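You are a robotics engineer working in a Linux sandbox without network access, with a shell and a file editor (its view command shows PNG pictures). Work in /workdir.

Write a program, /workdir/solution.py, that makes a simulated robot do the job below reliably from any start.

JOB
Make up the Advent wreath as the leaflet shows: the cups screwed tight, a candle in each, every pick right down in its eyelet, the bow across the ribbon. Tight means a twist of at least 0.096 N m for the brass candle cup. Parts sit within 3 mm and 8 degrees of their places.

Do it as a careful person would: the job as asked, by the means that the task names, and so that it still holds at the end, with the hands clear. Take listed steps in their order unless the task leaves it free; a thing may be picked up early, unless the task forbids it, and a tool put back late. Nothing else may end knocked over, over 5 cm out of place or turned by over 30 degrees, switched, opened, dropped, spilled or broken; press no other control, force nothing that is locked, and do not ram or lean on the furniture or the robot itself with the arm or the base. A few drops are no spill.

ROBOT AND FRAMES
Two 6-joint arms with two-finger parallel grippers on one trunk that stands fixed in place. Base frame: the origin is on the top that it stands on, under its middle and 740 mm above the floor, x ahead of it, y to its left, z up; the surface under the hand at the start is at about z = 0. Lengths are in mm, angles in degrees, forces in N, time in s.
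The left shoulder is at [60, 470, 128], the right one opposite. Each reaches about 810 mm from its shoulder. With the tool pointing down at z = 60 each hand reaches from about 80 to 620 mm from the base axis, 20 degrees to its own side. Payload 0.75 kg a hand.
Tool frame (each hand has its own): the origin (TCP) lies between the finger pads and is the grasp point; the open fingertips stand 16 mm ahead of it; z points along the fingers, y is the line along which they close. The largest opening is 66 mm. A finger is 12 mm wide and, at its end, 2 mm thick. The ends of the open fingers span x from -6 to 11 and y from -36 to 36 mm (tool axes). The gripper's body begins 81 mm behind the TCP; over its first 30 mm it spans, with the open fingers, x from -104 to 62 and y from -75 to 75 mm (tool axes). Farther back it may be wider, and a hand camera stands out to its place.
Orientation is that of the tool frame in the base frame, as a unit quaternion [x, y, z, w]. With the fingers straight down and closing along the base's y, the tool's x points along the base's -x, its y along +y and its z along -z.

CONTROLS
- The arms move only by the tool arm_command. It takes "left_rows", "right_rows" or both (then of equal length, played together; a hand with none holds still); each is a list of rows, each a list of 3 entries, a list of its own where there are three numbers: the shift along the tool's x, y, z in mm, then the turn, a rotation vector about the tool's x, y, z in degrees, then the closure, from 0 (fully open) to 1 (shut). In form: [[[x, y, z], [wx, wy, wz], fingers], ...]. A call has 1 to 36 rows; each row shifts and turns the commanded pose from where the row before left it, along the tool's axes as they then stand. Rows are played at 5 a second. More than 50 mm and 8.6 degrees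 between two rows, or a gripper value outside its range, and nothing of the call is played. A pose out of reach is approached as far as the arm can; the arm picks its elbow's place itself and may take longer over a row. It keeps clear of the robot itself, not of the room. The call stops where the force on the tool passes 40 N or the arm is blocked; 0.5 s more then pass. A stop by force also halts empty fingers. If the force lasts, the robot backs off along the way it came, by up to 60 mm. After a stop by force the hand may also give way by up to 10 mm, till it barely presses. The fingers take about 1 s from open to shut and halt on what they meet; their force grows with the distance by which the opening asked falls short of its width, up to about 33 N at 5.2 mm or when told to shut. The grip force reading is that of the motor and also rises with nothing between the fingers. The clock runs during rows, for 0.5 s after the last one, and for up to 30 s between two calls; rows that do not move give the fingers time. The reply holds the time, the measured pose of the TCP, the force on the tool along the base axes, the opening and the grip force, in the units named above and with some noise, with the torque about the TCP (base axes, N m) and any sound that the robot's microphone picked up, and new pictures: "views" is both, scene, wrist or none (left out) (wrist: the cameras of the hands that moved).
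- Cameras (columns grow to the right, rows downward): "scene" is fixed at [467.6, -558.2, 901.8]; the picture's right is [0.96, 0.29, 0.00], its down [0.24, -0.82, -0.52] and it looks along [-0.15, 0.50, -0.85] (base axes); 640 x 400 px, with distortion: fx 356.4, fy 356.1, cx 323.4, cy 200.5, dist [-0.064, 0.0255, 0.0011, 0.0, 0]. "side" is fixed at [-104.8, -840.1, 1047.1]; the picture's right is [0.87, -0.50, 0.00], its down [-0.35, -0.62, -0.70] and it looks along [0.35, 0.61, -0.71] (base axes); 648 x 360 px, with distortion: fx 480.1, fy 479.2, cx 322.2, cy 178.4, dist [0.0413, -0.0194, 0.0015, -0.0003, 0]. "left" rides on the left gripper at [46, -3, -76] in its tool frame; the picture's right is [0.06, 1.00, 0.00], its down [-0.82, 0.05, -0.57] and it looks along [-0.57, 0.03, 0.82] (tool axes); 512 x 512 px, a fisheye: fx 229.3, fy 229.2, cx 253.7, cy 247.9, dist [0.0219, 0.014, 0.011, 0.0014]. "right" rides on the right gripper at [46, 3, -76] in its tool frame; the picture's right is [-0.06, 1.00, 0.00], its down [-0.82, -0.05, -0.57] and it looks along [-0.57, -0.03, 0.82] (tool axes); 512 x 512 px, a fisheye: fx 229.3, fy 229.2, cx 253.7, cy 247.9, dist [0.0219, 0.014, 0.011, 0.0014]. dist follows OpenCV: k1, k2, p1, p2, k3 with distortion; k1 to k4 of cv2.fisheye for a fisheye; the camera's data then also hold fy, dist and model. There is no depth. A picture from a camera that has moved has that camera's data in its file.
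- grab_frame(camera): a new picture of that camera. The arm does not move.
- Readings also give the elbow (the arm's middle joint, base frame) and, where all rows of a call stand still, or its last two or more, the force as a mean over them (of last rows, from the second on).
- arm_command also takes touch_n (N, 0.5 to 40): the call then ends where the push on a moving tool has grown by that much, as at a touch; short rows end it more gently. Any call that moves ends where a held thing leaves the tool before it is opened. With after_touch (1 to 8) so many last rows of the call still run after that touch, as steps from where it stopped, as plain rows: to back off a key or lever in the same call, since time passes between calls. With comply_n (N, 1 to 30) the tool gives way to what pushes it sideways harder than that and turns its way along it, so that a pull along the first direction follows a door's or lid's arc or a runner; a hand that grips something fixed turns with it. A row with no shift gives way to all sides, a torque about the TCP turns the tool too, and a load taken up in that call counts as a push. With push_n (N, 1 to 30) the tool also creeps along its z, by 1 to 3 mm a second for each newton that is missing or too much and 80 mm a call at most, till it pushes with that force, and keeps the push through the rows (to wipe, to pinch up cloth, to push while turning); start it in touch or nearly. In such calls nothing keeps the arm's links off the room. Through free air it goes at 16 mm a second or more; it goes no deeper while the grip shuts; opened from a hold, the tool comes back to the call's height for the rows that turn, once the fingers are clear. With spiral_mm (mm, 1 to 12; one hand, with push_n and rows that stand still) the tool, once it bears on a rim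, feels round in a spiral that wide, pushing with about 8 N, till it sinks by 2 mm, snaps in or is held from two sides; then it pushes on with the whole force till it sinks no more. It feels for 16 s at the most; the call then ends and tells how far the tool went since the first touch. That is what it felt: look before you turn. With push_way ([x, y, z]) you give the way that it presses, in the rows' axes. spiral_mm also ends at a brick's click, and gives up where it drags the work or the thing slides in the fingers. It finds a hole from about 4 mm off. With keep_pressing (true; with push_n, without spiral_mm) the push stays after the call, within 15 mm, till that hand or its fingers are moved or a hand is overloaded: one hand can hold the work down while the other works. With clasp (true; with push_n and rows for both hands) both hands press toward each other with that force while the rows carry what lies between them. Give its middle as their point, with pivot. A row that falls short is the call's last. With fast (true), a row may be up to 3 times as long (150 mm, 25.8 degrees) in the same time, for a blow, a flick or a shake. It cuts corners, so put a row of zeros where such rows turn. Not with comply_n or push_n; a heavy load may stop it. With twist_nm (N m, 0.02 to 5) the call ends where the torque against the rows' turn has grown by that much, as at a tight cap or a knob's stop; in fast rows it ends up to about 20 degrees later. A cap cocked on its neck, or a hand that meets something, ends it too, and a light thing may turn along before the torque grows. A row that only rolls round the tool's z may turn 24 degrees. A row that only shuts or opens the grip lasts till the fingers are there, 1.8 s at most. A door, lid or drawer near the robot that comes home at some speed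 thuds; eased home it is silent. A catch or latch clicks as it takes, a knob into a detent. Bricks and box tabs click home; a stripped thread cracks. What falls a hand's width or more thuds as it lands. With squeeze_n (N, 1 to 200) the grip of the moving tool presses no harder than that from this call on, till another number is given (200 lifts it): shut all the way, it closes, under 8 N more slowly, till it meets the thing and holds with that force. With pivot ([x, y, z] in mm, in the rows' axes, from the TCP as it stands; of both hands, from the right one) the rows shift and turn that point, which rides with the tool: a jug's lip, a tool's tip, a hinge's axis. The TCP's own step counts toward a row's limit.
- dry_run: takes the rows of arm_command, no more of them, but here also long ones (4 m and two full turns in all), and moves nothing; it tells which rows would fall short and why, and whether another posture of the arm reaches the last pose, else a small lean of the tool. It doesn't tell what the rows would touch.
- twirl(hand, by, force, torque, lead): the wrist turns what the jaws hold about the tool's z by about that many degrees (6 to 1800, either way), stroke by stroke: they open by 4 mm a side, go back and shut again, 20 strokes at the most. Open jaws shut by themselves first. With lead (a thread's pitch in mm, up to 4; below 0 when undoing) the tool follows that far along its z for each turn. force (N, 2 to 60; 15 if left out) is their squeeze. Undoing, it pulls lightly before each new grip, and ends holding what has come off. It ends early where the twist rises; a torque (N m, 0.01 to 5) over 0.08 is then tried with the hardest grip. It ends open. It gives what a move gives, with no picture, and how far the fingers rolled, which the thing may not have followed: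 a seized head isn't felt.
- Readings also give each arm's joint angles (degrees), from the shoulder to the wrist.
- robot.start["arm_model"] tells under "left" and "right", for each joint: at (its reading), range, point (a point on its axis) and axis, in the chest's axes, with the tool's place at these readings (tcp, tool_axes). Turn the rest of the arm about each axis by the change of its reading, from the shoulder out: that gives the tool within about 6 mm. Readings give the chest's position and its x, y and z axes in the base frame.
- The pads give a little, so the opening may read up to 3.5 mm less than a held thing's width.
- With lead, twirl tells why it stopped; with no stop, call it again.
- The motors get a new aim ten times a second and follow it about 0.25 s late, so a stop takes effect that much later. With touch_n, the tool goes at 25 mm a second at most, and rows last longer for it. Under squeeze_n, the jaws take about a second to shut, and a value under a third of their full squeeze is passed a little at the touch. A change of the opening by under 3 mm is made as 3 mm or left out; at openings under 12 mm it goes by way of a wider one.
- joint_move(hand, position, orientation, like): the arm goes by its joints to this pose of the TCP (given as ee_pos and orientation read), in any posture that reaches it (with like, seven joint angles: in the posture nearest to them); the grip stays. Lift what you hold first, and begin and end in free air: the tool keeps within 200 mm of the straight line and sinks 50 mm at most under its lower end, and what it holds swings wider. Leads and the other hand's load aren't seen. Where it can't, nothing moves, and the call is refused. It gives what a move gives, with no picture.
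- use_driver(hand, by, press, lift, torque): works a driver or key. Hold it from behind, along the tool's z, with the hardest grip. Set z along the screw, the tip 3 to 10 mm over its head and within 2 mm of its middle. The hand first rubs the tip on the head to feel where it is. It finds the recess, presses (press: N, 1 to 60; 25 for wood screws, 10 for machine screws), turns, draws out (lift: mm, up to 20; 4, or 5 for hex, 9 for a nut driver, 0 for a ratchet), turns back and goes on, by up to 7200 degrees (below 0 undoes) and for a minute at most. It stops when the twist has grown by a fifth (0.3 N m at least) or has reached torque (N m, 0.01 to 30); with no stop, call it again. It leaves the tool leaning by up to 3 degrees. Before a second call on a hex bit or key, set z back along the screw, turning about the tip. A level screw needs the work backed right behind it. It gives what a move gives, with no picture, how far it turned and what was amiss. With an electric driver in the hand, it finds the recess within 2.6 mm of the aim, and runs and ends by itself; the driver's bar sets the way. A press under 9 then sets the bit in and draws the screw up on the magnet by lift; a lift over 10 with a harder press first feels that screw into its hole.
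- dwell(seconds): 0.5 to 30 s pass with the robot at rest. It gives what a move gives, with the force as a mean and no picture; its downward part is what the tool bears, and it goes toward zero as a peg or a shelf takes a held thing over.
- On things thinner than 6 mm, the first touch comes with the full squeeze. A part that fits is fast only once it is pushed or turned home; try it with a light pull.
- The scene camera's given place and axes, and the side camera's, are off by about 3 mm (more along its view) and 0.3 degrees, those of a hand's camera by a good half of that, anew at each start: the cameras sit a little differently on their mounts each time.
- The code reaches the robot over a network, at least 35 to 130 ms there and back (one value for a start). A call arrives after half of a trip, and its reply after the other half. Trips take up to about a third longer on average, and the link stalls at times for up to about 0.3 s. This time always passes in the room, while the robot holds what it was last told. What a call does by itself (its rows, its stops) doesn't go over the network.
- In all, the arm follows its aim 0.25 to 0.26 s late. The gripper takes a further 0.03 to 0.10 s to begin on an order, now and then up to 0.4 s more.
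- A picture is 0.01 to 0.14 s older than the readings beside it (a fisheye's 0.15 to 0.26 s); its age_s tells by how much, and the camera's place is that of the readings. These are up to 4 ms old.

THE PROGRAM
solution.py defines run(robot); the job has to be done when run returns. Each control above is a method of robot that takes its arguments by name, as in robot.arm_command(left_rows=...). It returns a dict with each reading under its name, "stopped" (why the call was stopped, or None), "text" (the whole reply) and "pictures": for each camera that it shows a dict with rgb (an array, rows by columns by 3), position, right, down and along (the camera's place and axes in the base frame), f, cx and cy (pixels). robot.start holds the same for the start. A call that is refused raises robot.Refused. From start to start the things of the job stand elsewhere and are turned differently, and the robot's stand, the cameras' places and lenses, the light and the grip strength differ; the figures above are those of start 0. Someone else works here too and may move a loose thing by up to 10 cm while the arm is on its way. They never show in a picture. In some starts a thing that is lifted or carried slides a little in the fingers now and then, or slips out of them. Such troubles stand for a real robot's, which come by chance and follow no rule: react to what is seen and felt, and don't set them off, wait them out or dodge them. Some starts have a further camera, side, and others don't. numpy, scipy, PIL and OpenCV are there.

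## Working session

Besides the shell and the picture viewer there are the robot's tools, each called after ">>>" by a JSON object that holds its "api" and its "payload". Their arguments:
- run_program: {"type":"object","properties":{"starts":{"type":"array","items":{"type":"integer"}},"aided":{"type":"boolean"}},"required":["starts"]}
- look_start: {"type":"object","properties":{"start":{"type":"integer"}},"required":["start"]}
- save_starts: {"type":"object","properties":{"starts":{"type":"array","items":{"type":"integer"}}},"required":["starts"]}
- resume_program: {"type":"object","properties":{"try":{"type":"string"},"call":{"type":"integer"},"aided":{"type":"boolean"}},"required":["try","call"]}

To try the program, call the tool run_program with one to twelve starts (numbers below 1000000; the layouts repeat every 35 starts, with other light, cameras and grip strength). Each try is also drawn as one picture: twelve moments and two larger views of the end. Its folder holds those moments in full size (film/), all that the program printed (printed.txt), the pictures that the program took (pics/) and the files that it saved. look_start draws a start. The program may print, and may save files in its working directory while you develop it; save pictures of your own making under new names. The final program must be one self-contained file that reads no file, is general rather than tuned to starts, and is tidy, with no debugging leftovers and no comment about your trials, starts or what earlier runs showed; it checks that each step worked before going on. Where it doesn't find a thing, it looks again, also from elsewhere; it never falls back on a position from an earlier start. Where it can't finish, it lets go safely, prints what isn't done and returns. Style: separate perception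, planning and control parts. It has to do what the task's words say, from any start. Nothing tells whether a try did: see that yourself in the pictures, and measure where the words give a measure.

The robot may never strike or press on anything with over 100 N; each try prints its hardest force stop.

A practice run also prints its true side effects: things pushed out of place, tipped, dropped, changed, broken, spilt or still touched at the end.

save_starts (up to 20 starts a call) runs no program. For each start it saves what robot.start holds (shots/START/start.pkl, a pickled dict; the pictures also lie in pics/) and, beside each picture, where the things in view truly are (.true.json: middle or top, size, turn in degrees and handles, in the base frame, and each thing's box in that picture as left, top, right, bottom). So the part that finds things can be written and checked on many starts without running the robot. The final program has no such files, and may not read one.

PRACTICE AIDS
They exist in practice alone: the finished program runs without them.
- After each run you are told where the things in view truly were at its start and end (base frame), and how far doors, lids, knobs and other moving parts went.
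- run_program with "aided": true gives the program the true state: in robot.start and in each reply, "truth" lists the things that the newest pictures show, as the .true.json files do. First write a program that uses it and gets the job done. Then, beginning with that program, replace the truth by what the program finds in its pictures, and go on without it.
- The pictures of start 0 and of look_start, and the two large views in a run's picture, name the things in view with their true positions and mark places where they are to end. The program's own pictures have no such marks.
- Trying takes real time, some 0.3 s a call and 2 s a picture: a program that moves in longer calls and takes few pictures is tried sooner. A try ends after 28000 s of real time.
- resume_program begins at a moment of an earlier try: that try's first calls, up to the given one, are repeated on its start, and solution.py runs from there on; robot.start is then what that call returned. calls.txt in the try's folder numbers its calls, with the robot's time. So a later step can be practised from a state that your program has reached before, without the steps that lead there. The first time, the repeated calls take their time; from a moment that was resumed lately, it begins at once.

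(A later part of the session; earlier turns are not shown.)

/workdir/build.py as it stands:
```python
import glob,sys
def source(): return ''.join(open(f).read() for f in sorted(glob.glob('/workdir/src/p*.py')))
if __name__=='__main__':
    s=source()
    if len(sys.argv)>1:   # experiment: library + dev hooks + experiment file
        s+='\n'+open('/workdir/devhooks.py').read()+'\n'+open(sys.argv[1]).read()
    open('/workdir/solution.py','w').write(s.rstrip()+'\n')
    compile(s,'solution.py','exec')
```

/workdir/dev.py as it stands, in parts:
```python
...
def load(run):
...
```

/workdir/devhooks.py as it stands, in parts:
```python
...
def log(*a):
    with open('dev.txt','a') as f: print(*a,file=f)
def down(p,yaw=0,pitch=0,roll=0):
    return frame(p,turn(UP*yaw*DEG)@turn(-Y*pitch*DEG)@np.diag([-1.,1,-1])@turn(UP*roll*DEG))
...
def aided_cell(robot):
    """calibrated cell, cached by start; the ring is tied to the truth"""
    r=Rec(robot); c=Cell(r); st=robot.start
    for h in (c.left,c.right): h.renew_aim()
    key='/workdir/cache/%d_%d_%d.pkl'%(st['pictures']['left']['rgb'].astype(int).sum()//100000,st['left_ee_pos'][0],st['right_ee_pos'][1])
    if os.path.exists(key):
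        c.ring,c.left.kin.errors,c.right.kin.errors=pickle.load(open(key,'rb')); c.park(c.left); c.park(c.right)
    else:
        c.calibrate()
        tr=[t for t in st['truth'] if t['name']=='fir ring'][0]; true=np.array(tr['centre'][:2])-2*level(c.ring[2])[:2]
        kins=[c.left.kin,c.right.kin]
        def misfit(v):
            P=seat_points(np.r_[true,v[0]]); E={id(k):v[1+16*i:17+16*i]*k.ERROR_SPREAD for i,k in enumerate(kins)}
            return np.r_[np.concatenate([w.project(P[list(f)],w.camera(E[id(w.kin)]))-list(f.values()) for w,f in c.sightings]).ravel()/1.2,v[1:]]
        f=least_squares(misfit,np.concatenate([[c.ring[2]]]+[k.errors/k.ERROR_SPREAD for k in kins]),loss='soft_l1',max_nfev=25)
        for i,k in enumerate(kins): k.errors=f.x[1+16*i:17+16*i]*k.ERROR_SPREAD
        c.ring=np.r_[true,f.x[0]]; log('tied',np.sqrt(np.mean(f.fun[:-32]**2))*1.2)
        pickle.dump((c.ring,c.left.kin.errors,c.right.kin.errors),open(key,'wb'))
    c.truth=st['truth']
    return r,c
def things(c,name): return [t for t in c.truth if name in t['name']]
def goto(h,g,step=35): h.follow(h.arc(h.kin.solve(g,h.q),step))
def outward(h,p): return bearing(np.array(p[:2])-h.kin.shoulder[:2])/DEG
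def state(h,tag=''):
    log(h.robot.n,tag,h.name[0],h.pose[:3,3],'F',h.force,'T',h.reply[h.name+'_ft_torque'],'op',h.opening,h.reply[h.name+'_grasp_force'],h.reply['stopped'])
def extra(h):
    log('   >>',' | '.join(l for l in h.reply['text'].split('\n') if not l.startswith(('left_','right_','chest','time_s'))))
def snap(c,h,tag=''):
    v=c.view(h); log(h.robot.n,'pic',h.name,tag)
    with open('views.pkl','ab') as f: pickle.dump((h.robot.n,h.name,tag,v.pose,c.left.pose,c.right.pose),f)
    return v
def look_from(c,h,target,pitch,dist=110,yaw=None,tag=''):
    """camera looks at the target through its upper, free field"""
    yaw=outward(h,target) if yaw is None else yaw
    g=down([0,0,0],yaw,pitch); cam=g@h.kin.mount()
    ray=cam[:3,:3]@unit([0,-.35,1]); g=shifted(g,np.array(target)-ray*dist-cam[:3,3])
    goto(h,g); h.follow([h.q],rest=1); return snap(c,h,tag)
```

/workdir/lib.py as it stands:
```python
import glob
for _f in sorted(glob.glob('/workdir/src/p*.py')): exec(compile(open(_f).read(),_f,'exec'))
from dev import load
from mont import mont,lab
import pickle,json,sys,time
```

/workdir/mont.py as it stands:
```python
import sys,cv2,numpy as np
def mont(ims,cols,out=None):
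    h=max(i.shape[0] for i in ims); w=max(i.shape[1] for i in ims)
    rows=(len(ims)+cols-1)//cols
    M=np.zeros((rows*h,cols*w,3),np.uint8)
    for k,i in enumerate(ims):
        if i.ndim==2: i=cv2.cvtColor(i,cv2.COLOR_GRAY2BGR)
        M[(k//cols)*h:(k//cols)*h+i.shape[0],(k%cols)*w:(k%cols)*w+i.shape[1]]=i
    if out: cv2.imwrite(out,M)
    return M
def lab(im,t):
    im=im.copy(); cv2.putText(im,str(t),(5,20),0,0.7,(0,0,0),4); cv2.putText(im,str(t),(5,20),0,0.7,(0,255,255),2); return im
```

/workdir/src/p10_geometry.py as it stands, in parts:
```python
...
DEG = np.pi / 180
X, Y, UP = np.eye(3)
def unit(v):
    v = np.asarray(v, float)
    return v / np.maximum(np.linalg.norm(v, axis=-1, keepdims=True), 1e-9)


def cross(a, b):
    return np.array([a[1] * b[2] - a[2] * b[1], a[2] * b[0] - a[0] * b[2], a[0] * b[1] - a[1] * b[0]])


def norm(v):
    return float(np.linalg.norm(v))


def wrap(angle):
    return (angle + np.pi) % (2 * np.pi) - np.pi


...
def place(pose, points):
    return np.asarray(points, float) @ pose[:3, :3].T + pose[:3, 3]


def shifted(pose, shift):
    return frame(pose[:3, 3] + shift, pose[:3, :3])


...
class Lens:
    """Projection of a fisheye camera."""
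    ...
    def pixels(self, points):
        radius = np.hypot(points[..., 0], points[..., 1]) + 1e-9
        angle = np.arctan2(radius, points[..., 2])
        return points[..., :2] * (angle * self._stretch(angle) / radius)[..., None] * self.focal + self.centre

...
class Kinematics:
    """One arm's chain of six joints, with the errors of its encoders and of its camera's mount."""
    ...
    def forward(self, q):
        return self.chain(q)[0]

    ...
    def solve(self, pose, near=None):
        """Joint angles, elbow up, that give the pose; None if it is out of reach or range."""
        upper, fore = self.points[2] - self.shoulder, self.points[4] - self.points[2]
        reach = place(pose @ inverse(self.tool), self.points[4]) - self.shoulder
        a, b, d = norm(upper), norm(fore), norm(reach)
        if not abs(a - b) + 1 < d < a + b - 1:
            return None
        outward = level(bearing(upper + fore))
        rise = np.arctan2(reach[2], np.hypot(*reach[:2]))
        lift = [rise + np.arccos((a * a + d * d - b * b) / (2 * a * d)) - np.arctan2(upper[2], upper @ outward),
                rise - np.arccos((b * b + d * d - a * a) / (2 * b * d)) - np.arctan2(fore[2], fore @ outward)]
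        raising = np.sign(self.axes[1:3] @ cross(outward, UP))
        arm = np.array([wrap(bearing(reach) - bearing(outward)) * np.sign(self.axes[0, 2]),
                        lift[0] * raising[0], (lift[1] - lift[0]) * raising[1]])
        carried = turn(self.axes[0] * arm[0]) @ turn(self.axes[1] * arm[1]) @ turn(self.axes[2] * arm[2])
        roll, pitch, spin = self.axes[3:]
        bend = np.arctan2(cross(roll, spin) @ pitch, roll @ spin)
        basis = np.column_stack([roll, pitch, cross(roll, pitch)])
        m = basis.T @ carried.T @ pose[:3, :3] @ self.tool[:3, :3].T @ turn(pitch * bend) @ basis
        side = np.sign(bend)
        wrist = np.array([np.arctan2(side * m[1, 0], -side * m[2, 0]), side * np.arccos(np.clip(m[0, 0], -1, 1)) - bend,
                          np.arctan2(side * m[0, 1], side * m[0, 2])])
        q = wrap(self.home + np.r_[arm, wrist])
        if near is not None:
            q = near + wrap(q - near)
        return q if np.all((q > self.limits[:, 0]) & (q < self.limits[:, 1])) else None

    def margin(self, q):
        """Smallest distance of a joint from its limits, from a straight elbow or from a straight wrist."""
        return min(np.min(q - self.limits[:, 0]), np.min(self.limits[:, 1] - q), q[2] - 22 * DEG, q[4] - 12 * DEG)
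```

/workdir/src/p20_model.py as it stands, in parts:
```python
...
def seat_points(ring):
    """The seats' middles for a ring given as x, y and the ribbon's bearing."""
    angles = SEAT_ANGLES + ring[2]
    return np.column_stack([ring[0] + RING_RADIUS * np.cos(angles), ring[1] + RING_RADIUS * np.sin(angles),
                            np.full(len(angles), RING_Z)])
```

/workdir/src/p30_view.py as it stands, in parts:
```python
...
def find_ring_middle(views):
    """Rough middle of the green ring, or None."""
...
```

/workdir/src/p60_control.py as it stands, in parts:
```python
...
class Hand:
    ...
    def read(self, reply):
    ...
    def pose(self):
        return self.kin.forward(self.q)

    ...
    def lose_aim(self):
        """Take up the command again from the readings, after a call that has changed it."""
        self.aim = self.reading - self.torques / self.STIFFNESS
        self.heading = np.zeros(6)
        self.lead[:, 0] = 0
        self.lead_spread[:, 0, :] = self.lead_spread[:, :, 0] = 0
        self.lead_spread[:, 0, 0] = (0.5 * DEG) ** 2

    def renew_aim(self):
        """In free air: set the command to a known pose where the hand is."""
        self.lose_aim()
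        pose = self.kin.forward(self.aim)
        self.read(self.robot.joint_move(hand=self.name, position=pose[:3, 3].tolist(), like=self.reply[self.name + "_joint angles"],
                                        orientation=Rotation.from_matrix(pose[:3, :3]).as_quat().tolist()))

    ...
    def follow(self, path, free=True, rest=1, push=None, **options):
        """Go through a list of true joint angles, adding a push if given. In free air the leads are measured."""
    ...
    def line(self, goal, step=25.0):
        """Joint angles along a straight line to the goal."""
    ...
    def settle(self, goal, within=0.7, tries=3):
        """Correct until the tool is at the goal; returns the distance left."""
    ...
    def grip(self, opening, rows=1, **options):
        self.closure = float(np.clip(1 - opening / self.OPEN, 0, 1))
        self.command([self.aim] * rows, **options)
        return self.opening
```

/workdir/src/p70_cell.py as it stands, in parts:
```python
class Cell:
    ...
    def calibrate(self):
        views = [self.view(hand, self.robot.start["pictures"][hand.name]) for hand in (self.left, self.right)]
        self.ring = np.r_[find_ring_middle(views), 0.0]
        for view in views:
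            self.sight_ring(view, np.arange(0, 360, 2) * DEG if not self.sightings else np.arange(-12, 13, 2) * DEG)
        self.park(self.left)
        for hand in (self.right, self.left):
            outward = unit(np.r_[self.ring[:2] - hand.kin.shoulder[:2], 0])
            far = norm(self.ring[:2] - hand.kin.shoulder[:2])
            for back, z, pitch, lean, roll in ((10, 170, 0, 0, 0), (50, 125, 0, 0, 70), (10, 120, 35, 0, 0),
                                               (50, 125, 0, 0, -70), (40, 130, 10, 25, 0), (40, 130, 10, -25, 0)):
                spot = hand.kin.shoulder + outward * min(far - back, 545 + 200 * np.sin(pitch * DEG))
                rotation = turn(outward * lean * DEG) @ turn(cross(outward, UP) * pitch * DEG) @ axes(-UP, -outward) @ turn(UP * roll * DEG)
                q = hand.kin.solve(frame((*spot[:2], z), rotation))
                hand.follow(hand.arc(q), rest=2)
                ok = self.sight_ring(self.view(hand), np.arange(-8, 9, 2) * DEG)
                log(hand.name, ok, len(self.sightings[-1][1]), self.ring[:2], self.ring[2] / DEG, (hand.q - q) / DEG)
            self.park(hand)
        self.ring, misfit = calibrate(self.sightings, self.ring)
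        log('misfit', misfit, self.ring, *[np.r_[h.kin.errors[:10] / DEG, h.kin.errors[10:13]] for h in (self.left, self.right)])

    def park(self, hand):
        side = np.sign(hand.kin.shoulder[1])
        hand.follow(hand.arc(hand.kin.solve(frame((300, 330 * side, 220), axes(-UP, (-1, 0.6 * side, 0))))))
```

>>> {"api": "run_program", "payload": {"starts": [0,1], "aided": true}}

```text
start 0: the program crashed; ended at 71 s after 44 calls; force stops 0; side effects: none; picture: runs/009_start0/film.png
truly, at the start (base frame, mm): fir ring middle [376.0, -64.0, 32.0], turned -94.0 degrees; advent candle middle [470.0, 110.0, 63.0], turned -94.0 degrees; advent candle middle [474.0, 170.0, 63.0], turned -94.0 degrees; advent candle middle [478.0, 230.0, 63.0], turned -94.0 degrees; advent candle middle [481.0, 290.0, 63.0], turned -94.0 degrees; red bauble pick middle [453.0, -272.0, 38.0], turned -33.0 degrees; pine cone pick middle [423.0, -338.0, 45.0], turned -94.0 degrees; gold bauble pick middle [418.0, -418.0, 40.0], turned -94.0 degrees; gold bauble pick middle [338.0, -252.0, 40.0], turned -94.0 degrees; red bauble pick middle [333.0, -332.0, 40.0], turned -94.0 degrees; pine cone pick middle [299.0, -398.0, 43.0], turned -85.0 degrees; stiff bow pick middle [164.0, -303.0, 18.0], turned 3.0 degrees; brass candle cup middle [377.0, 136.0, 28.0], turned -94.0 degrees; brass candle cup middle [408.0, 198.0, 28.0], turned -17.0 degrees; brass candle cup middle [306.0, 149.0, 28.0], turned -2.0 degrees; brass candle cup middle [203.0, 306.0, 20.0], turned 167.0 degrees
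truly, at the end (base frame, mm): fir ring middle [376.0, -64.0, 32.0], turned -94.0 degrees; advent candle middle [470.0, 110.0, 63.0], turned -94.0 degrees; advent candle middle [474.0, 170.0, 63.0], turned -94.0 degrees; advent candle middle [478.0, 230.0, 63.0], turned -94.0 degrees; advent candle middle [481.0, 290.0, 63.0], turned -94.0 degrees; red bauble pick middle [453.0, -272.0, 38.0], turned -33.0 degrees; pine cone pick middle [423.0, -338.0, 45.0], turned -94.0 degrees; gold bauble pick middle [418.0, -418.0, 40.0], turned -94.0 degrees; gold bauble pick middle [338.0, -252.0, 40.0], turned -94.0 degrees; red bauble pick middle [333.0, -332.0, 40.0], turned -94.0 degrees; pine cone pick middle [299.0, -398.0, 43.0], turned -85.0 degrees; stiff bow pick middle [164.0, -303.0, 18.0], turned 3.0 degrees; brass candle cup middle [426.0, 98.0, 28.0], turned -88.0 degrees; brass candle cup middle [408.0, 198.0, 28.0], turned -17.0 degrees; brass candle cup middle [306.0, 149.0, 28.0], turned -2.0 degrees; brass candle cup middle [203.0, 306.0, 20.0], turned 167.0 degrees
Traceback (most recent call last):
  File "solution.py", line 679, in run
    goto(L,down(show,outward(L,show))); state(L,'show')
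    ~~~~^^^^^^^^^^^^^^^^^^^^^^^^^^^^^^
  File "solution.py", line 652, in goto
    def goto(h,g,step=35): h.follow(h.arc(h.kin.solve(g,h.q),step))
                                    ~~~~~^^^^^^^^^^^^^^^^^^^^^^^^^
  File "solution.py", line 553, in arc
    [self.kin.forward(start + (goal - start) * k / 4) for k in range(5)]))
                               ~~~~~^~~~~~~
TypeError: unsupported operand type(s) for -: 'NoneType' and 'float'

start 1: the program crashed; ended at 75 s after 42 calls; force stops 0; side effects: aw cup0 is still touched; picture: runs/009_start1/film.png
truly, at the start (base frame, mm): fir ring middle [359.0, -42.0, 32.0], turned 1.0 degrees; advent candle middle [455.0, 168.0, 63.0], turned -90.0 degrees; advent candle middle [454.0, 228.0, 63.0], turned -90.0 degrees; advent candle middle [454.0, 288.0, 63.0], turned -90.0 degrees; advent candle middle [453.0, 348.0, 63.0], turned -90.0 degrees; red bauble pick middle [437.0, -202.0, 40.0], turned -90.0 degrees; pine cone pick middle [438.0, -282.0, 45.0], turned -90.0 degrees; gold bauble pick middle [473.0, -365.0, 38.0], turned -100.0 degrees; gold bauble pick middle [347.0, -203.0, 40.0], turned -90.0 degrees; red bauble pick middle [348.0, -283.0, 40.0], turned -90.0 degrees; pine cone pick middle [349.0, -363.0, 45.0], turned -90.0 degrees; stiff bow pick middle [206.0, -284.0, 30.0], turned 68.0 degrees; brass candle cup middle [344.0, 205.0, 28.0], turned 148.0 degrees; brass candle cup middle [379.0, 327.0, 28.0], turned 170.0 degrees; brass candle cup middle [194.0, 210.0, 28.0], turned 54.0 degrees; brass candle cup middle [217.0, 317.0, 28.0], turned 124.0 degrees
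truly, at the end (base frame, mm): fir ring middle [359.0, -42.0, 32.0], turned 1.0 degrees; advent candle middle [455.0, 168.0, 63.0], turned -90.0 degrees; advent candle middle [454.0, 228.0, 63.0], turned -90.0 degrees; advent candle middle [454.0, 288.0, 63.0], turned -90.0 degrees; advent candle middle [453.0, 348.0, 63.0], turned -90.0 degrees; red bauble pick middle [437.0, -202.0, 40.0], turned -90.0 degrees; pine cone pick middle [438.0, -282.0, 45.0], turned -90.0 degrees; gold bauble pick middle [473.0, -365.0, 38.0], turned -100.0 degrees; gold bauble pick middle [347.0, -203.0, 40.0], turned -90.0 degrees; red bauble pick middle [348.0, -283.0, 40.0], turned -90.0 degrees; pine cone pick middle [349.0, -363.0, 45.0], turned -90.0 degrees; stiff bow pick middle [206.0, -284.0, 30.0], turned 68.0 degrees; brass candle cup middle [295.0, 18.0, 203.0], turned 128.0 degrees; brass candle cup middle [379.0, 327.0, 28.0], turned 170.0 degrees; brass candle cup middle [194.0, 210.0, 28.0], turned 54.0 degrees; brass candle cup middle [217.0, 317.0, 28.0], turned 124.0 degrees
Traceback (most recent call last):
  File "solution.py", line 680, in run
    look_from(c,R,show-[0,0,20],75,130,tag='cup side')
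    ~~~~~~~~~^^^^^^^^^^^^^^^^^^^^^^^^^^^^^^^^^^^^^^^^^
  File "solution.py", line 667, in look_from
    goto(h,g); h.follow([h.q],rest=1); return snap(c,h,tag)
    ~~~~^^^^^
  File "solution.py", line 652, in goto
    def goto(h,g,step=35): h.follow(h.arc(h.kin.solve(g,h.q),step))
                                    ~~~~~^^^^^^^^^^^^^^^^^^^^^^^^^
  File "solution.py", line 553, in arc
    [self.kin.forward(start + (goal - start) * k / 4) for k in range(5)]))
                               ~~~~~^~~~~~~
TypeError: unsupported operand type(s) for -: 'NoneType' and 'float'
```

```bash
cd /workdir; cat > pv.py <<'E'
# pv.py run first last [cols] [crop x0 y0 x1 y1 scale]
import sys,glob,cv2,re
from mont import *
run=sys.argv[1]; sel=sys.argv[2]
fs=sorted(f for f in glob.glob(f'runs/{run}/pics/*.png') if 'left' in f or 'right' in f)
num=lambda f:int(f.split('/')[-1].split('_')[0])
keep=[]
for part in sel.split(','):
    a,_,b=part.partition('-'); keep+=[f for f in fs if int(a)<=num(f)<=int(b or a)]
cols=int(sys.argv[3]) if len(sys.argv)>3 else 3
ims=[]
for f in keep:
    im=cv2.imread(f)
    if len(sys.argv)>4:
        x0,y0,x1,y1=map(int,sys.argv[4:8]); k=float(sys.argv[8]); im=cv2.resize(im[y0:y1,x0:x1],None,fx=k,fy=k,interpolation=cv2.INTER_CUBIC)
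    ims.append(lab(im,f.split('/')[-1][:-4]))
mont(ims,min(cols,len(ims)),sys.argv[9] if len(sys.argv)>9 else 'v/a.png'); print(len(ims))
E
tail -12 runs/009_start0/dev.txt; tail -12 runs/009_start1/dev.txt; ls runs/009_start1/pics | grep png | tail -8 | tr '\n' ' '; python -c "
from lib import *
st=pickle.load(open('shots/0/start.pkl','rb')); print(st['arm_model']['left']['range'])"; python pv.py 009_start1 32-50 2
```

```text
left True 8 [375.08 -69.46] 175.34740073509664 [-0.1   0.37  0.59 -0.95  0.28  0.58]
left True 8 [375.58 -69.8 ] 175.27165398694322 [-0.06 -0.16 -1.98  2.52  0.02 -0.8 ]
misfit 0.49728498626456197 [375.57 -69.8    3.06] [ 1.93 -0.03 -0.03 -2.46 -3.6  -4.7   0.    0.05  0.45  0.02  1.21  1.01 -2.35] [-0.69 -0.17  0.26 -0.4   1.26  0.85 -0.03 -0.   -0.07 -0.25 -1.04 -2.43  2.4 ]
tied 0.5314696481353004
34 pic left over cup
35  l [377.71 135.24  58.32] F [ 0.6 -0.7  0.9] T [0.03, 0.03, 0.09] op 65.9 0.1 None
38  l [376.01 135.89  59.86] F [ 0.4 -0.8 -2.3] T [-0.03, -0.04, 0.02] op 65.9 0.1 None
39 at cup l [379.4  134.76  38.53] F [-0.9 -0.5  0.5] T [0.02, 0.03, -0.04] op 65.9 0.1 None
40 pic left at cup
41 gripped l [379.07 134.99  35.74] F [ 0.44 -0.75  0.69] T [0.04, 0.03, 0.01] op 0.0 24.1 None
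42 pic left gripped
44 pic left lifted
left True 7 [367.38 -48.57] 270.6768500981673 [ 0.15 -0.03 -0.12  2.81 -0.12 -0.66]
misfit 0.5012107542522857 [367.37 -48.57   4.72] [-0.96 -0.43 -0.22  3.86 -2.29  1.75  0.04 -0.05  0.06 -0.15 -0.68  1.88 -1.73] [-2.04 -1.41  1.21  3.66 -1.21 -1.67  0.03 -0.    0.37 -0.37 -0.52 -0.14 -0.94]
tied 0.7193611857276682
34 pic left over cup
35  l [344.62 205.03  59.86] F [-0.2  0.   0.4] T [-0.03, 0.01, 0.0] op 66.0 0.0 None
35  l [344.62 205.03  59.86] F [-0.2  0.   0.4] T [-0.03, 0.01, 0.0] op 66.0 0.0 None
36 at cup l [343.47 205.34  37.16] F [0.9 0.9 0.5] T [0.0, 0.04, 0.02] op 66.0 0.1 None
37 pic left at cup
38 gripped l [342.72 205.43  36.27] F [ 0.38 -0.34  1.99] T [-0.12, -0.04, 0.02] op 39.6 33.0 None
39 pic left gripped
41 pic left lifted
42 show l [296.92  18.22 208.65] F [-3.4  5.8 -2.6] T [-0.04, -0.04, -0.05] op 39.6 33.2 None
027_left.png 030_left.png 033_left.png 035_left.png 043_left.png 046_left.png 049_left.png 051_left.png [[-175.0, 175.0], [-104.0, 70.0], [0.0, 0.0], [2.0, 178.0], [-175.0, 175.0], [-105.0, 126.0], [-175.0, 175.0]]
5
```

View /workdir/v/a.png

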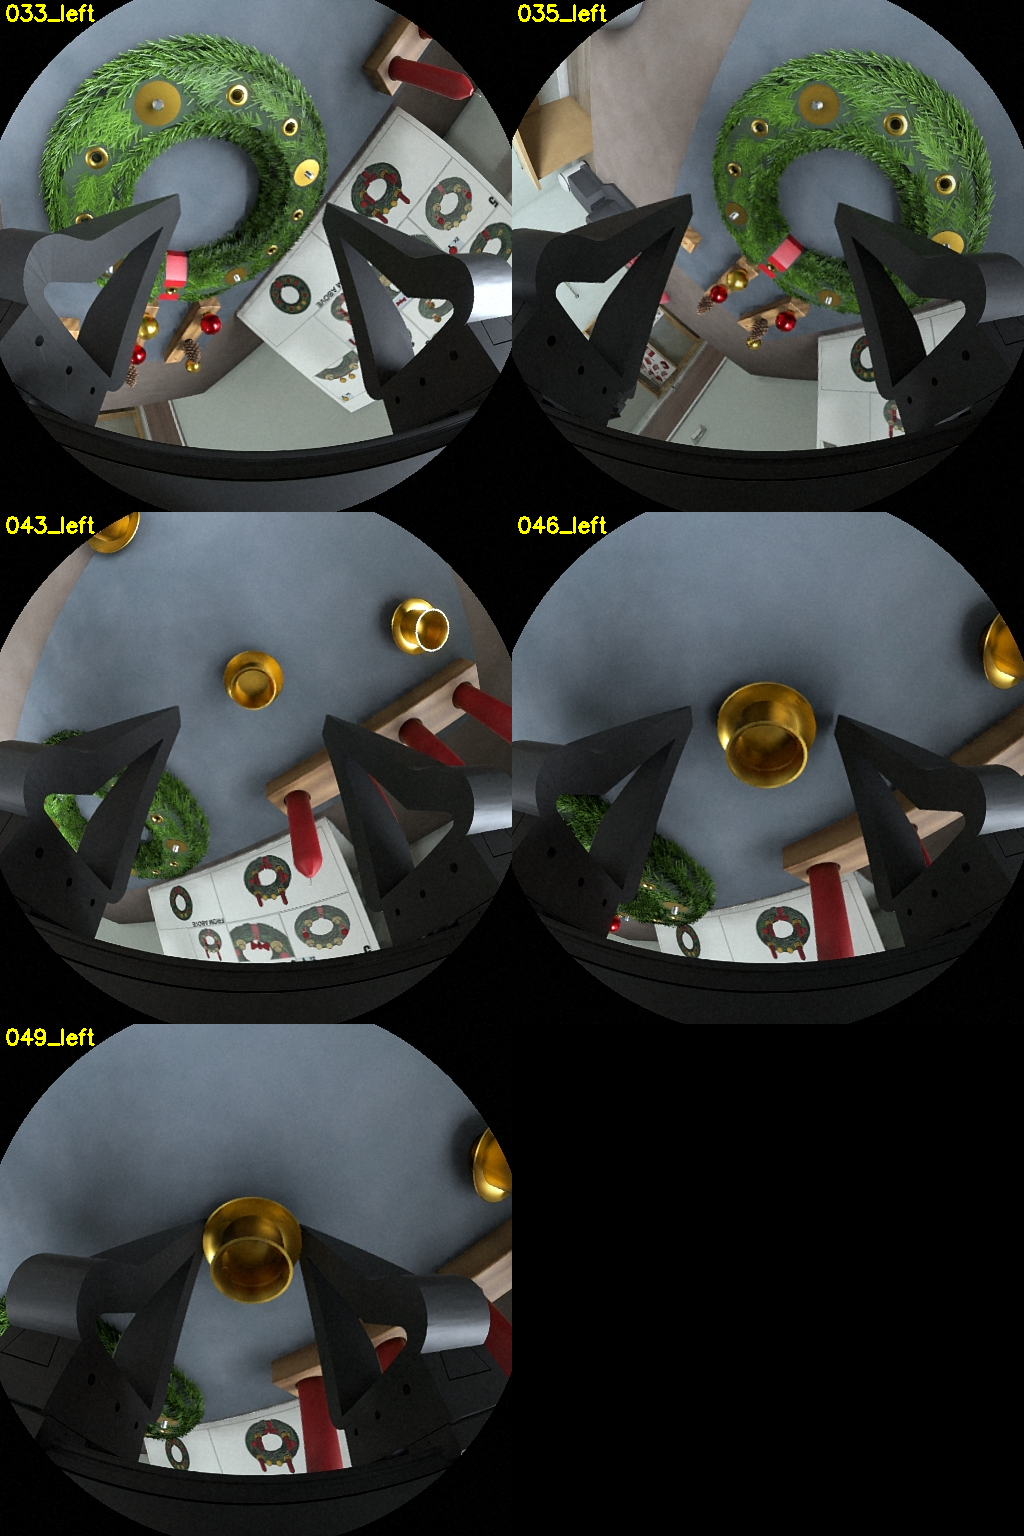

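```bash
cd /workdir; python - <<'E'
s=open('src/p10_geometry.py').read()
a=s.index('        side = np.sign(bend)'); b=s.index('    def margin')
s=s[:a]+'''        side = 1 if m[2, 0] < 0 else -1  # of the wrist's two postures, the one with less roll in the forearm
        if near is not None and abs(near[4]) > 15 * DEG and abs(m[1, 0]) > 0.25:
            side = np.sign(bend * near[4])
        wrist = np.array([np.arctan2(side * m[1, 0], -side * m[2, 0]), side * np.arccos(np.clip(m[0, 0], -1, 1)) - bend,
                          np.arctan2(side * m[0, 1], side * m[0, 2])])
        q = wrap(self.home + np.r_[arm, wrist])
        if near is not None:
            q = near + wrap(q - near)
        return q if np.all((q > self.limits[:, 0]) & (q < self.limits[:, 1])) else None

'''+s[b:]
s=s.replace("q[2] - 22 * DEG, q[4] - 12 * DEG)","q[2] - 22 * DEG, abs(q[4]) - 12 * DEG)")
open('src/p10_geometry.py','w').write(s)
s=open('src/p70_cell.py').read()
s=s.replace('''        self.ring = np.r_[find_ring_middle(views), 0.0]
''','''        self.ring = np.r_[find_ring_middle(views), 0.0]
        for hand in (self.left, self.right):
            hand.renew_aim()
''')
open('src/p70_cell.py','w').write(s)
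s=open('devhooks.py').read()
s=s.replace("    for h in (c.left,c.right): h.renew_aim()\n","").replace("open(key,'rb')); c.park","open(key,'rb')); c.left.renew_aim(); c.right.renew_aim(); c.park")
s+='''
def truth_now(c,h,name):
    return [t for t in c.robot.grab_frame(camera=h.name)['truth'] if name in t['name']]
def nearest(c,h,name,p):
    T=truth_now(c,h,name); return min(T,key=lambda t:norm(np.array(t['centre'])[:2]-p[:2]))
'''
open('devhooks.py','w').write(s)
E
rm cache/*; python -c "
from lib import *
st=pickle.load(open('shots/0/start.pkl','rb')); K=Kinematics(st,'left'); rng=np.random.default_rng(0); bad=0
for i in range(300):
    q=K.home+rng.uniform(-1,1,6)*[.5,.4,.4,1.2,0,2]; q[4]=rng.uniform(-1.5,2)
    s=K.solve(K.forward(q),q)
    if s is None or abs(s-q).max()>1e-3: bad+=1; print(q/DEG,s if s is None else s/DEG) if bad<5 else 0
print(bad)
"
cat > lv.py <<'E'
# lv.py run calls [cols] [x0 y0 x1 y1 scale] [out]  (call numbers of log.pkl)
import sys,cv2
from mont import *
from dev import load
L=load(sys.argv[1]); ims=[]
cols=int(sys.argv[3]) if len(sys.argv)>3 else 3
for part in sys.argv[2].split(','):
    a,_,b=part.partition('-')
    for n,name,kw,d in L:
        if int(a)<=n<=int(b or a):
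            for h,p in (d.get('pictures') or {}).items():
                im=p['rgb'][...,::-1].copy()
                if len(sys.argv)>4:
                    x0,y0,x1,y1=map(int,sys.argv[4:8]); k=float(sys.argv[8]); im=cv2.resize(im[y0:y1,x0:x1],None,fx=k,fy=k,interpolation=cv2.INTER_CUBIC)
                ims.append(lab(im,f'{n}{h[0]}'))
mont(ims,min(cols,len(ims)),sys.argv[9] if len(sys.argv)>9 else 'v/a.png'); print(len(ims))
E
cat > e3.py <<'E'
def run(robot):
    r,c=aided_cell(robot); L,R=c.left,c.right
    cups=sorted([t for t in things(c,'cup') if t['tilt']==0 and t['centre'][2]==28],key=lambda t:t['centre'][1])
    p=np.array(cups[0]['centre'],float); yaw=outward(L,p)
    g=down([*p[:2],110],yaw); goto(L,g); L.settle(g); p=np.array(nearest(c,L,'cup',p)['centre'],float)
    g=down([*p[:2],65],yaw); L.follow(L.line(g,10)); state(L); L.settle(g); state(L)
    g=down([*p[:2],12+33],yaw); L.follow(L.line(g,5)); state(L,'at cup'); snap(c,L,'at cup')
    L.grip(0,6); state(L,'gripped'); snap(c,L,'gripped')
    L.follow(L.line(shifted(g,[0,0,90]),15)); snap(c,L,'lifted')
    show=np.r_[280,30,190]
    goto(L,down(show,outward(L,show),0,-30)); state(L,'show')
    look_from(c,R,show-[0,0,20],70,120,tag='cup side')
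    look_from(c,R,show-[0,0,20],100,120,tag='cup below')
    c.park(R)
    S=seat_points(c.ring)[:4]; s=S[np.argmin(np.linalg.norm(S-L.kin.shoulder,axis=1))]; yaw=outward(L,s); log('seat',s)
    g=down([*s[:2],45+33+30],yaw); goto(L,g); state(L); L.settle(g); state(L); snap(c,L,'over stud')
    look_from(c,R,s+[0,0,10],50,200,tag='over stud')
    for z in (18,12,9,7,5,3,1,-1,-3):
        L.follow(L.line(down([*s[:2],45+33+z],yaw),3),free=z>8); state(L,z)
        if z in (9,3): snap(c,R); snap(c,L)
    snap(c,R); snap(c,L)
    for k in range(3):
        L.read(r.twirl(hand='left',by=360,force=15,torque=0.15,lead=1.0)); state(L,'twirl'); extra(L); snap(c,R)
        log([list(t.values())[1:] for t in r.grab_frame(camera='left')['truth'] if 'cup' in t['name'] or 'ring' in t['name']])
    L.closure=0; L.lose_aim(); L.follow(L.line(shifted(L.pose,[0,0,60]),10)); snap(c,L); snap(c,R)
E
python build.py e3.py
```

```text
[69.43 35.35 51.89 40.89 -2.23 20.79] [69.42 35.35 51.9  40.77 -2.23 20.96]
[ 68.2   24.88  41.42 -14.84  -0.01  46.89] [68.2  24.88 41.42 13.71 -0.01 64.39]
[ 63.82  40.57  74.84 -44.03  -0.54 -42.38] [ 63.83  40.57  74.82 -44.26  -0.53 -42.06]
[ 52.91   7.13  50.69  10.33   1.07 -59.09] [ 52.91   7.13  50.67  10.38   1.08 -59.17]
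16
```

>>> {"api": "run_program", "payload": {"starts": [1], "aided": true}}

```text
start 1: the program ran to its end; ended at 229 s after 84 calls; force stops 0; side effects: none; picture: runs/010_start1/film.png
truly, at the start (base frame, mm): fir ring middle [359.0, -42.0, 32.0], turned 1.0 degrees; advent candle middle [455.0, 168.0, 63.0], turned -90.0 degrees; advent candle middle [454.0, 228.0, 63.0], turned -90.0 degrees; advent candle middle [454.0, 288.0, 63.0], turned -90.0 degrees; advent candle middle [453.0, 348.0, 63.0], turned -90.0 degrees; red bauble pick middle [437.0, -202.0, 40.0], turned -90.0 degrees; pine cone pick middle [438.0, -282.0, 45.0], turned -90.0 degrees; gold bauble pick middle [473.0, -365.0, 38.0], turned -100.0 degrees; gold bauble pick middle [347.0, -203.0, 40.0], turned -90.0 degrees; red bauble pick middle [348.0, -283.0, 40.0], turned -90.0 degrees; pine cone pick middle [349.0, -363.0, 45.0], turned -90.0 degrees; stiff bow pick middle [206.0, -284.0, 30.0], turned 68.0 degrees; brass candle cup middle [344.0, 205.0, 28.0], turned 148.0 degrees; brass candle cup middle [379.0, 327.0, 28.0], turned 170.0 degrees; brass candle cup middle [194.0, 210.0, 28.0], turned 54.0 degrees; brass candle cup middle [217.0, 317.0, 28.0], turned 124.0 degrees
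truly, at the end (base frame, mm): fir ring middle [359.0, -44.0, 32.0], turned 1.0 degrees; advent candle middle [455.0, 168.0, 63.0], turned -90.0 degrees; advent candle middle [454.0, 228.0, 63.0], turned -90.0 degrees; advent candle middle [454.0, 288.0, 63.0], turned -90.0 degrees; advent candle middle [453.0, 348.0, 63.0], turned -90.0 degrees; red bauble pick middle [437.0, -202.0, 40.0], turned -90.0 degrees; pine cone pick middle [438.0, -282.0, 45.0], turned -90.0 degrees; gold bauble pick middle [473.0, -365.0, 38.0], turned -100.0 degrees; gold bauble pick middle [347.0, -203.0, 40.0], turned -90.0 degrees; red bauble pick middle [348.0, -283.0, 40.0], turned -90.0 degrees; pine cone pick middle [349.0, -363.0, 45.0], turned -90.0 degrees; stiff bow pick middle [206.0, -284.0, 30.0], turned 68.0 degrees; brass candle cup middle [291.0, 21.0, 61.0], turned -24.0 degrees; brass candle cup middle [379.0, 327.0, 28.0], turned 170.0 degrees; brass candle cup middle [194.0, 210.0, 28.0], turned 54.0 degrees; brass candle cup middle [217.0, 317.0, 28.0], turned 124.0 degrees
```

```bash
cd /workdir; tail -n +13 runs/010_start1/dev.txt | cut -c1-420
```

```text
misfit 0.38445958287979615 [368.99 -46.58   4.73] [-1.24 -0.54  0.02  3.94 -2.38  1.62  0.03 -0.02  0.27 -0.22 -0.84  1.65 -1.58] [-2.01 -1.06  0.63  3.56 -1.15 -1.75  0.03  0.01  0.2  -0.29  0.05  0.41 -0.8 ]
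tied 0.6109511986100343
35  l [343.93 205.27  64.76] F [0.6 0.1 0.7] T [0.05, 0.02, 0.03] op 66.0 0.1 None
35  l [343.93 205.27  64.76] F [0.6 0.1 0.7] T [0.05, 0.02, 0.03] op 66.0 0.1 None
36 at cup l [343.29 204.67  44.63] F [0.5 0.  1.1] T [0.05, 0.03, 0.03] op 66.0 0.0 None
37 pic left at cup
38 gripped l [342.96 204.73  44.18] F [0.71 0.18 3.21] T [0.07, 0.06, 0.02] op 34.3 32.3 None
39 pic left gripped
41 pic left lifted
42 show l [276.52  29.18 188.34] F [-1.6  4.3 -1.9] T [0.0, -0.04, -0.05] op 34.3 32.2 None
45 pic right cup side
48 pic right cup below
seat [290.45  25.81  45.  ]
50  l [291.2   25.88 105.69] F [ 0.1  0.5 -0.5] T [0.05, 0.02, 0.03] op 34.3 32.8 None
53  l [289.24  25.44 110.1 ] F [-2.   4.6 -0.6] T [-0.03, 0.0, -0.01] op 34.3 32.6 None
54 pic left over stud
57 pic right over stud
58 18 l [288.83  23.99  96.32] F [ 1.1 -0.6  1. ] T [0.03, 0.02, -0.01] op 34.0 31.6 None
59 12 l [289.98  26.85  86.22] F [ 1.4 -2.4  1.4] T [0.01, 0.02, 0.01] op 34.0 33.3 None
60 9 l [291.67  24.43  90.  ] F [-2.   4.1 -0.6] T [0.0, -0.01, -0.01] op 34.0 32.3 None
61 pic right 
62 pic left 
63 7 l [289.69  25.8   83.96] F [ 0.9 -0.6  0.1] T [0.05, 0.07, 0.02] op 34.0 32.0 None
64 5 l [289.54  25.52  83.25] F [-1.9  3.8 -0.1] T [-0.05, -0.02, -0.03] op 34.0 32.1 None
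65 3 l [288.96  25.68  80.56] F [-0.4 -0.8  2.6] T [0.05, 0.02, 0.02] op 34.0 32.0 None
66 pic right 
67 pic left 
68 1 l [289.31  24.93  80.69] F [-2.1  2.4  0.8] T [0.02, 0.0, -0.01] op 34.0 31.6 None
69 -1 l [289.72  24.18  80.52] F [-0.2 -1.7  9.8] T [0.07, 0.01, -0.01] op 34.0 32.3 None
70 -3 l [289.83  24.01  80.53] F [ 0.7 -1.9 10.4] T [0.06, 0.08, -0.02] op 34.0 32.2 None
71 pic right 
72 pic left 
73 twirl l [290.14  24.99  78.74] F [ 0.4  -0.05  0.23] T [0.02, 0.03, 0.04] op 53.1 0.1 None
   >> fingers rolled: 360.0 | strokes: 6
74 pic right 
[[[358.0, -42.0, 32.0], [260.0, 256.0, 40.0], 1.0, 0, [12.0, 52.0]], [[289.0, 22.0, 63.0], [42.0, 42.0, 32.0], 135.0, 0, [47.0, 79.0]], [[379.0, 327.0, 28.0], [42.0, 42.0, 32.0], 170.0, 0, [12.0, 44.0]], [[194.0, 210.0, 28.0], [42.0, 42.0, 32.0], 54.0, 0, [12.0, 44.0]], [[217.0, 317.0, 28.0], [42.0, 42.0, 32.0], 124.0, 0, [12.0, 44.0]]]
76 twirl l [292.67  24.3   77.82] F [ 0.37 -0.81  1.01] T [-0.05, -0.01, -0.06] op 27.4 12.9 the grip shut on nothing
   >> fingers rolled: 210.0 | strokes: 2 | stopped: the grip shut on nothing
77 pic right 
[[[358.0, -42.0, 32.0], [260.0, 256.0, 40.0], 1.0, 0, [12.0, 52.0]], [[290.0, 22.0, 62.0], [42.0, 42.0, 32.0], -64.0, 0, [46.0, 78.0]], [[379.0, 327.0, 28.0], [42.0, 42.0, 32.0], 170.0, 0, [12.0, 44.0]], [[194.0, 210.0, 28.0], [42.0, 42.0, 32.0], 54.0, 0, [12.0, 44.0]], [[217.0, 317.0, 28.0], [42.0, 42.0, 32.0], 124.0, 0, [12.0, 44.0]]]
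79 twirl l [290.78  24.21  72.91] F [ 0.96 -1.82  0.7 ] T [-0.07, 0.0, 0.0] op 63.4 0.0 None
   >> fingers rolled: 360.0 | strokes: 3
80 pic right 
[[[359.0, -44.0, 32.0], [260.0, 256.0, 40.0], 1.0, 0, [12.0, 52.0]], [[291.0, 21.0, 61.0], [42.0, 42.0, 32.0], -24.0, 0, [45.0, 77.0]], [[379.0, 327.0, 28.0], [42.0, 42.0, 32.0], 170.0, 0, [12.0, 44.0]], [[194.0, 210.0, 28.0], [42.0, 42.0, 32.0], 54.0, 0, [12.0, 44.0]], [[217.0, 317.0, 28.0], [42.0, 42.0, 32.0], 124.0, 0, [12.0, 44.0]]]
83 pic left 
84 pic right 
```

```bash
cd /workdir; python lv.py 010 37,39,45,48,54,57,61,62,71,72,74,77,80,83,84 5 106 56 406 356 1.3
```

```text
15
```

View /workdir/v/a.png

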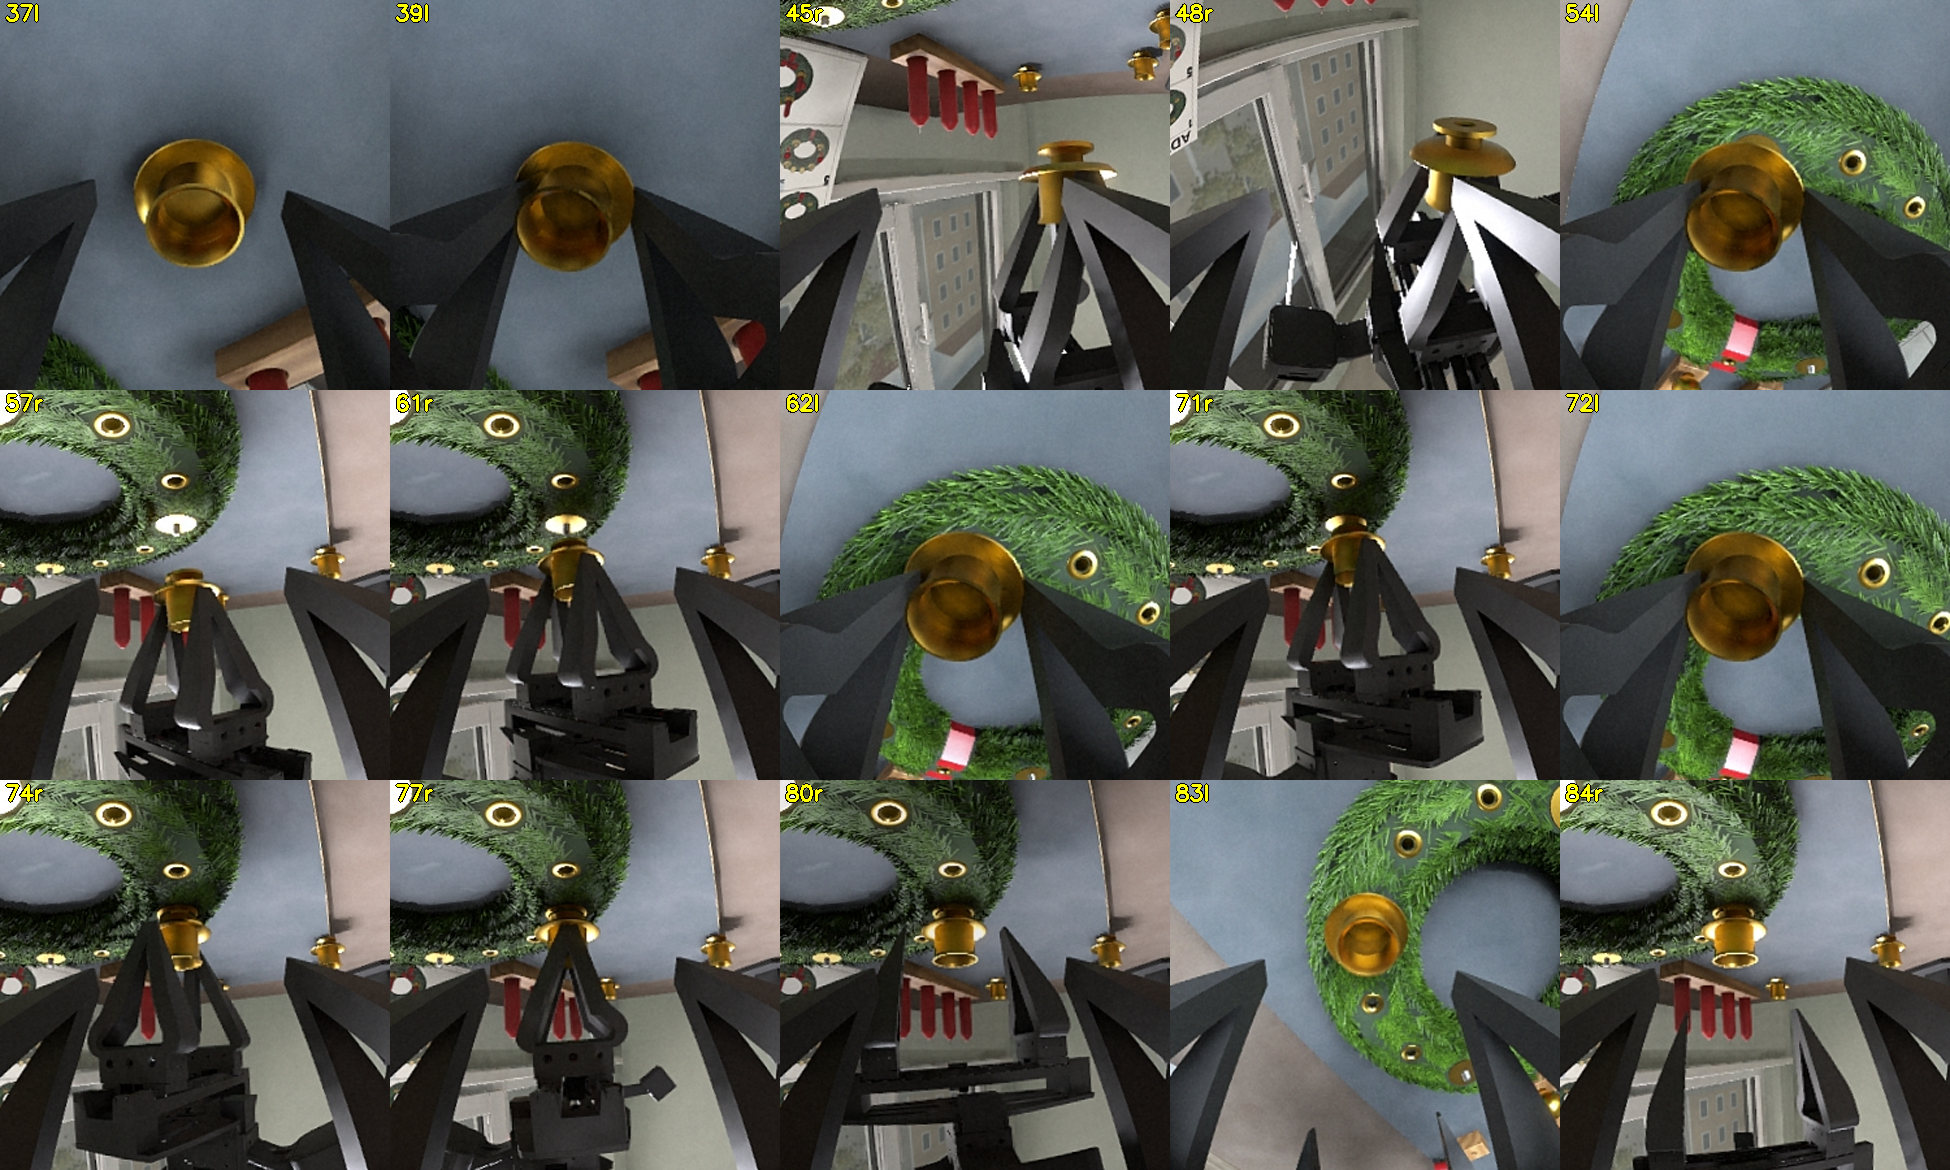

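```bash
cd /workdir; cat > ortho.py <<'E'
from lib import *
def views(run):
    import glob
    out={}
    with open(glob.glob(f'runs/{run}*/views.pkl')[0],'rb') as f:
        while True:
            try: v=pickle.load(f); out[v[0]]=v[1:]
            except EOFError: return out
def side(L,V,n,origin,up=UP,w=30,z=(-10,45),k=8,grid=5,across=None):
    """picture laid on the plane through the axis, facing the camera, with a mm grid"""
    h,tag,pose,*_=V[n]; pic=[d for m,_,_,d in L if m==n][0]['pictures'][h]; lens=Lens(pic)
    r=unit(cross(origin-pose[:3,3],up)) if across is None else across
    u,v=np.meshgrid(np.arange(-w,w,1/k),np.arange(z[1],z[0],-1/k))
    P=origin+u[...,None]*r+v[...,None]*up
    px=lens.pixels((P-pose[:3,3])@pose[:3,:3]).astype(np.float32)
    im=cv2.remap(pic['rgb'][...,::-1].copy(),px[...,0],px[...,1],cv2.INTER_CUBIC); o=im.copy()
    for a in range(-w,w,grid):
        cv2.line(o,((a+w)*k,0),((a+w)*k,9999),(255,255,0),1)
    for a in range(z[0],z[1],grid):
        cv2.line(o,(0,(z[1]-a)*k),(9999,(z[1]-a)*k),(255,255,0),1)
    im=cv2.addWeighted(im,.7,o,.3,0)
    for a in range(-w,w,grid*2): cv2.putText(im,str(a),((a+w)*k,12),0,.45,(0,255,255))
    for a in range(z[0],z[1],grid): cv2.putText(im,str(a),(0,(z[1]-a)*k),0,.45,(0,255,255))
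    el=np.degrees(np.arcsin(unit(pose[:3,3]-origin)@up))
    cv2.putText(im,'%d el %.0f d %.0f'%(n,el,norm(pose[:3,3]-origin)),(40,im.shape[0]-8),0,.6,(0,255,255),2)
    return im
E
cat > t8.py <<'E'
from ortho import *
L=load('010'); V=views('010'); ims=[]
for n in (45,48):
    T=V[n][3]; ims.append(side(L,V,n,place(T,(0,0,32.5)),-T[:3,2]))
ims.append(side(L,V,84,np.array([291.5,24,45.])))
mont(ims,3,'v/a.png')
E
python t8.py
```

```text
(no output)
```

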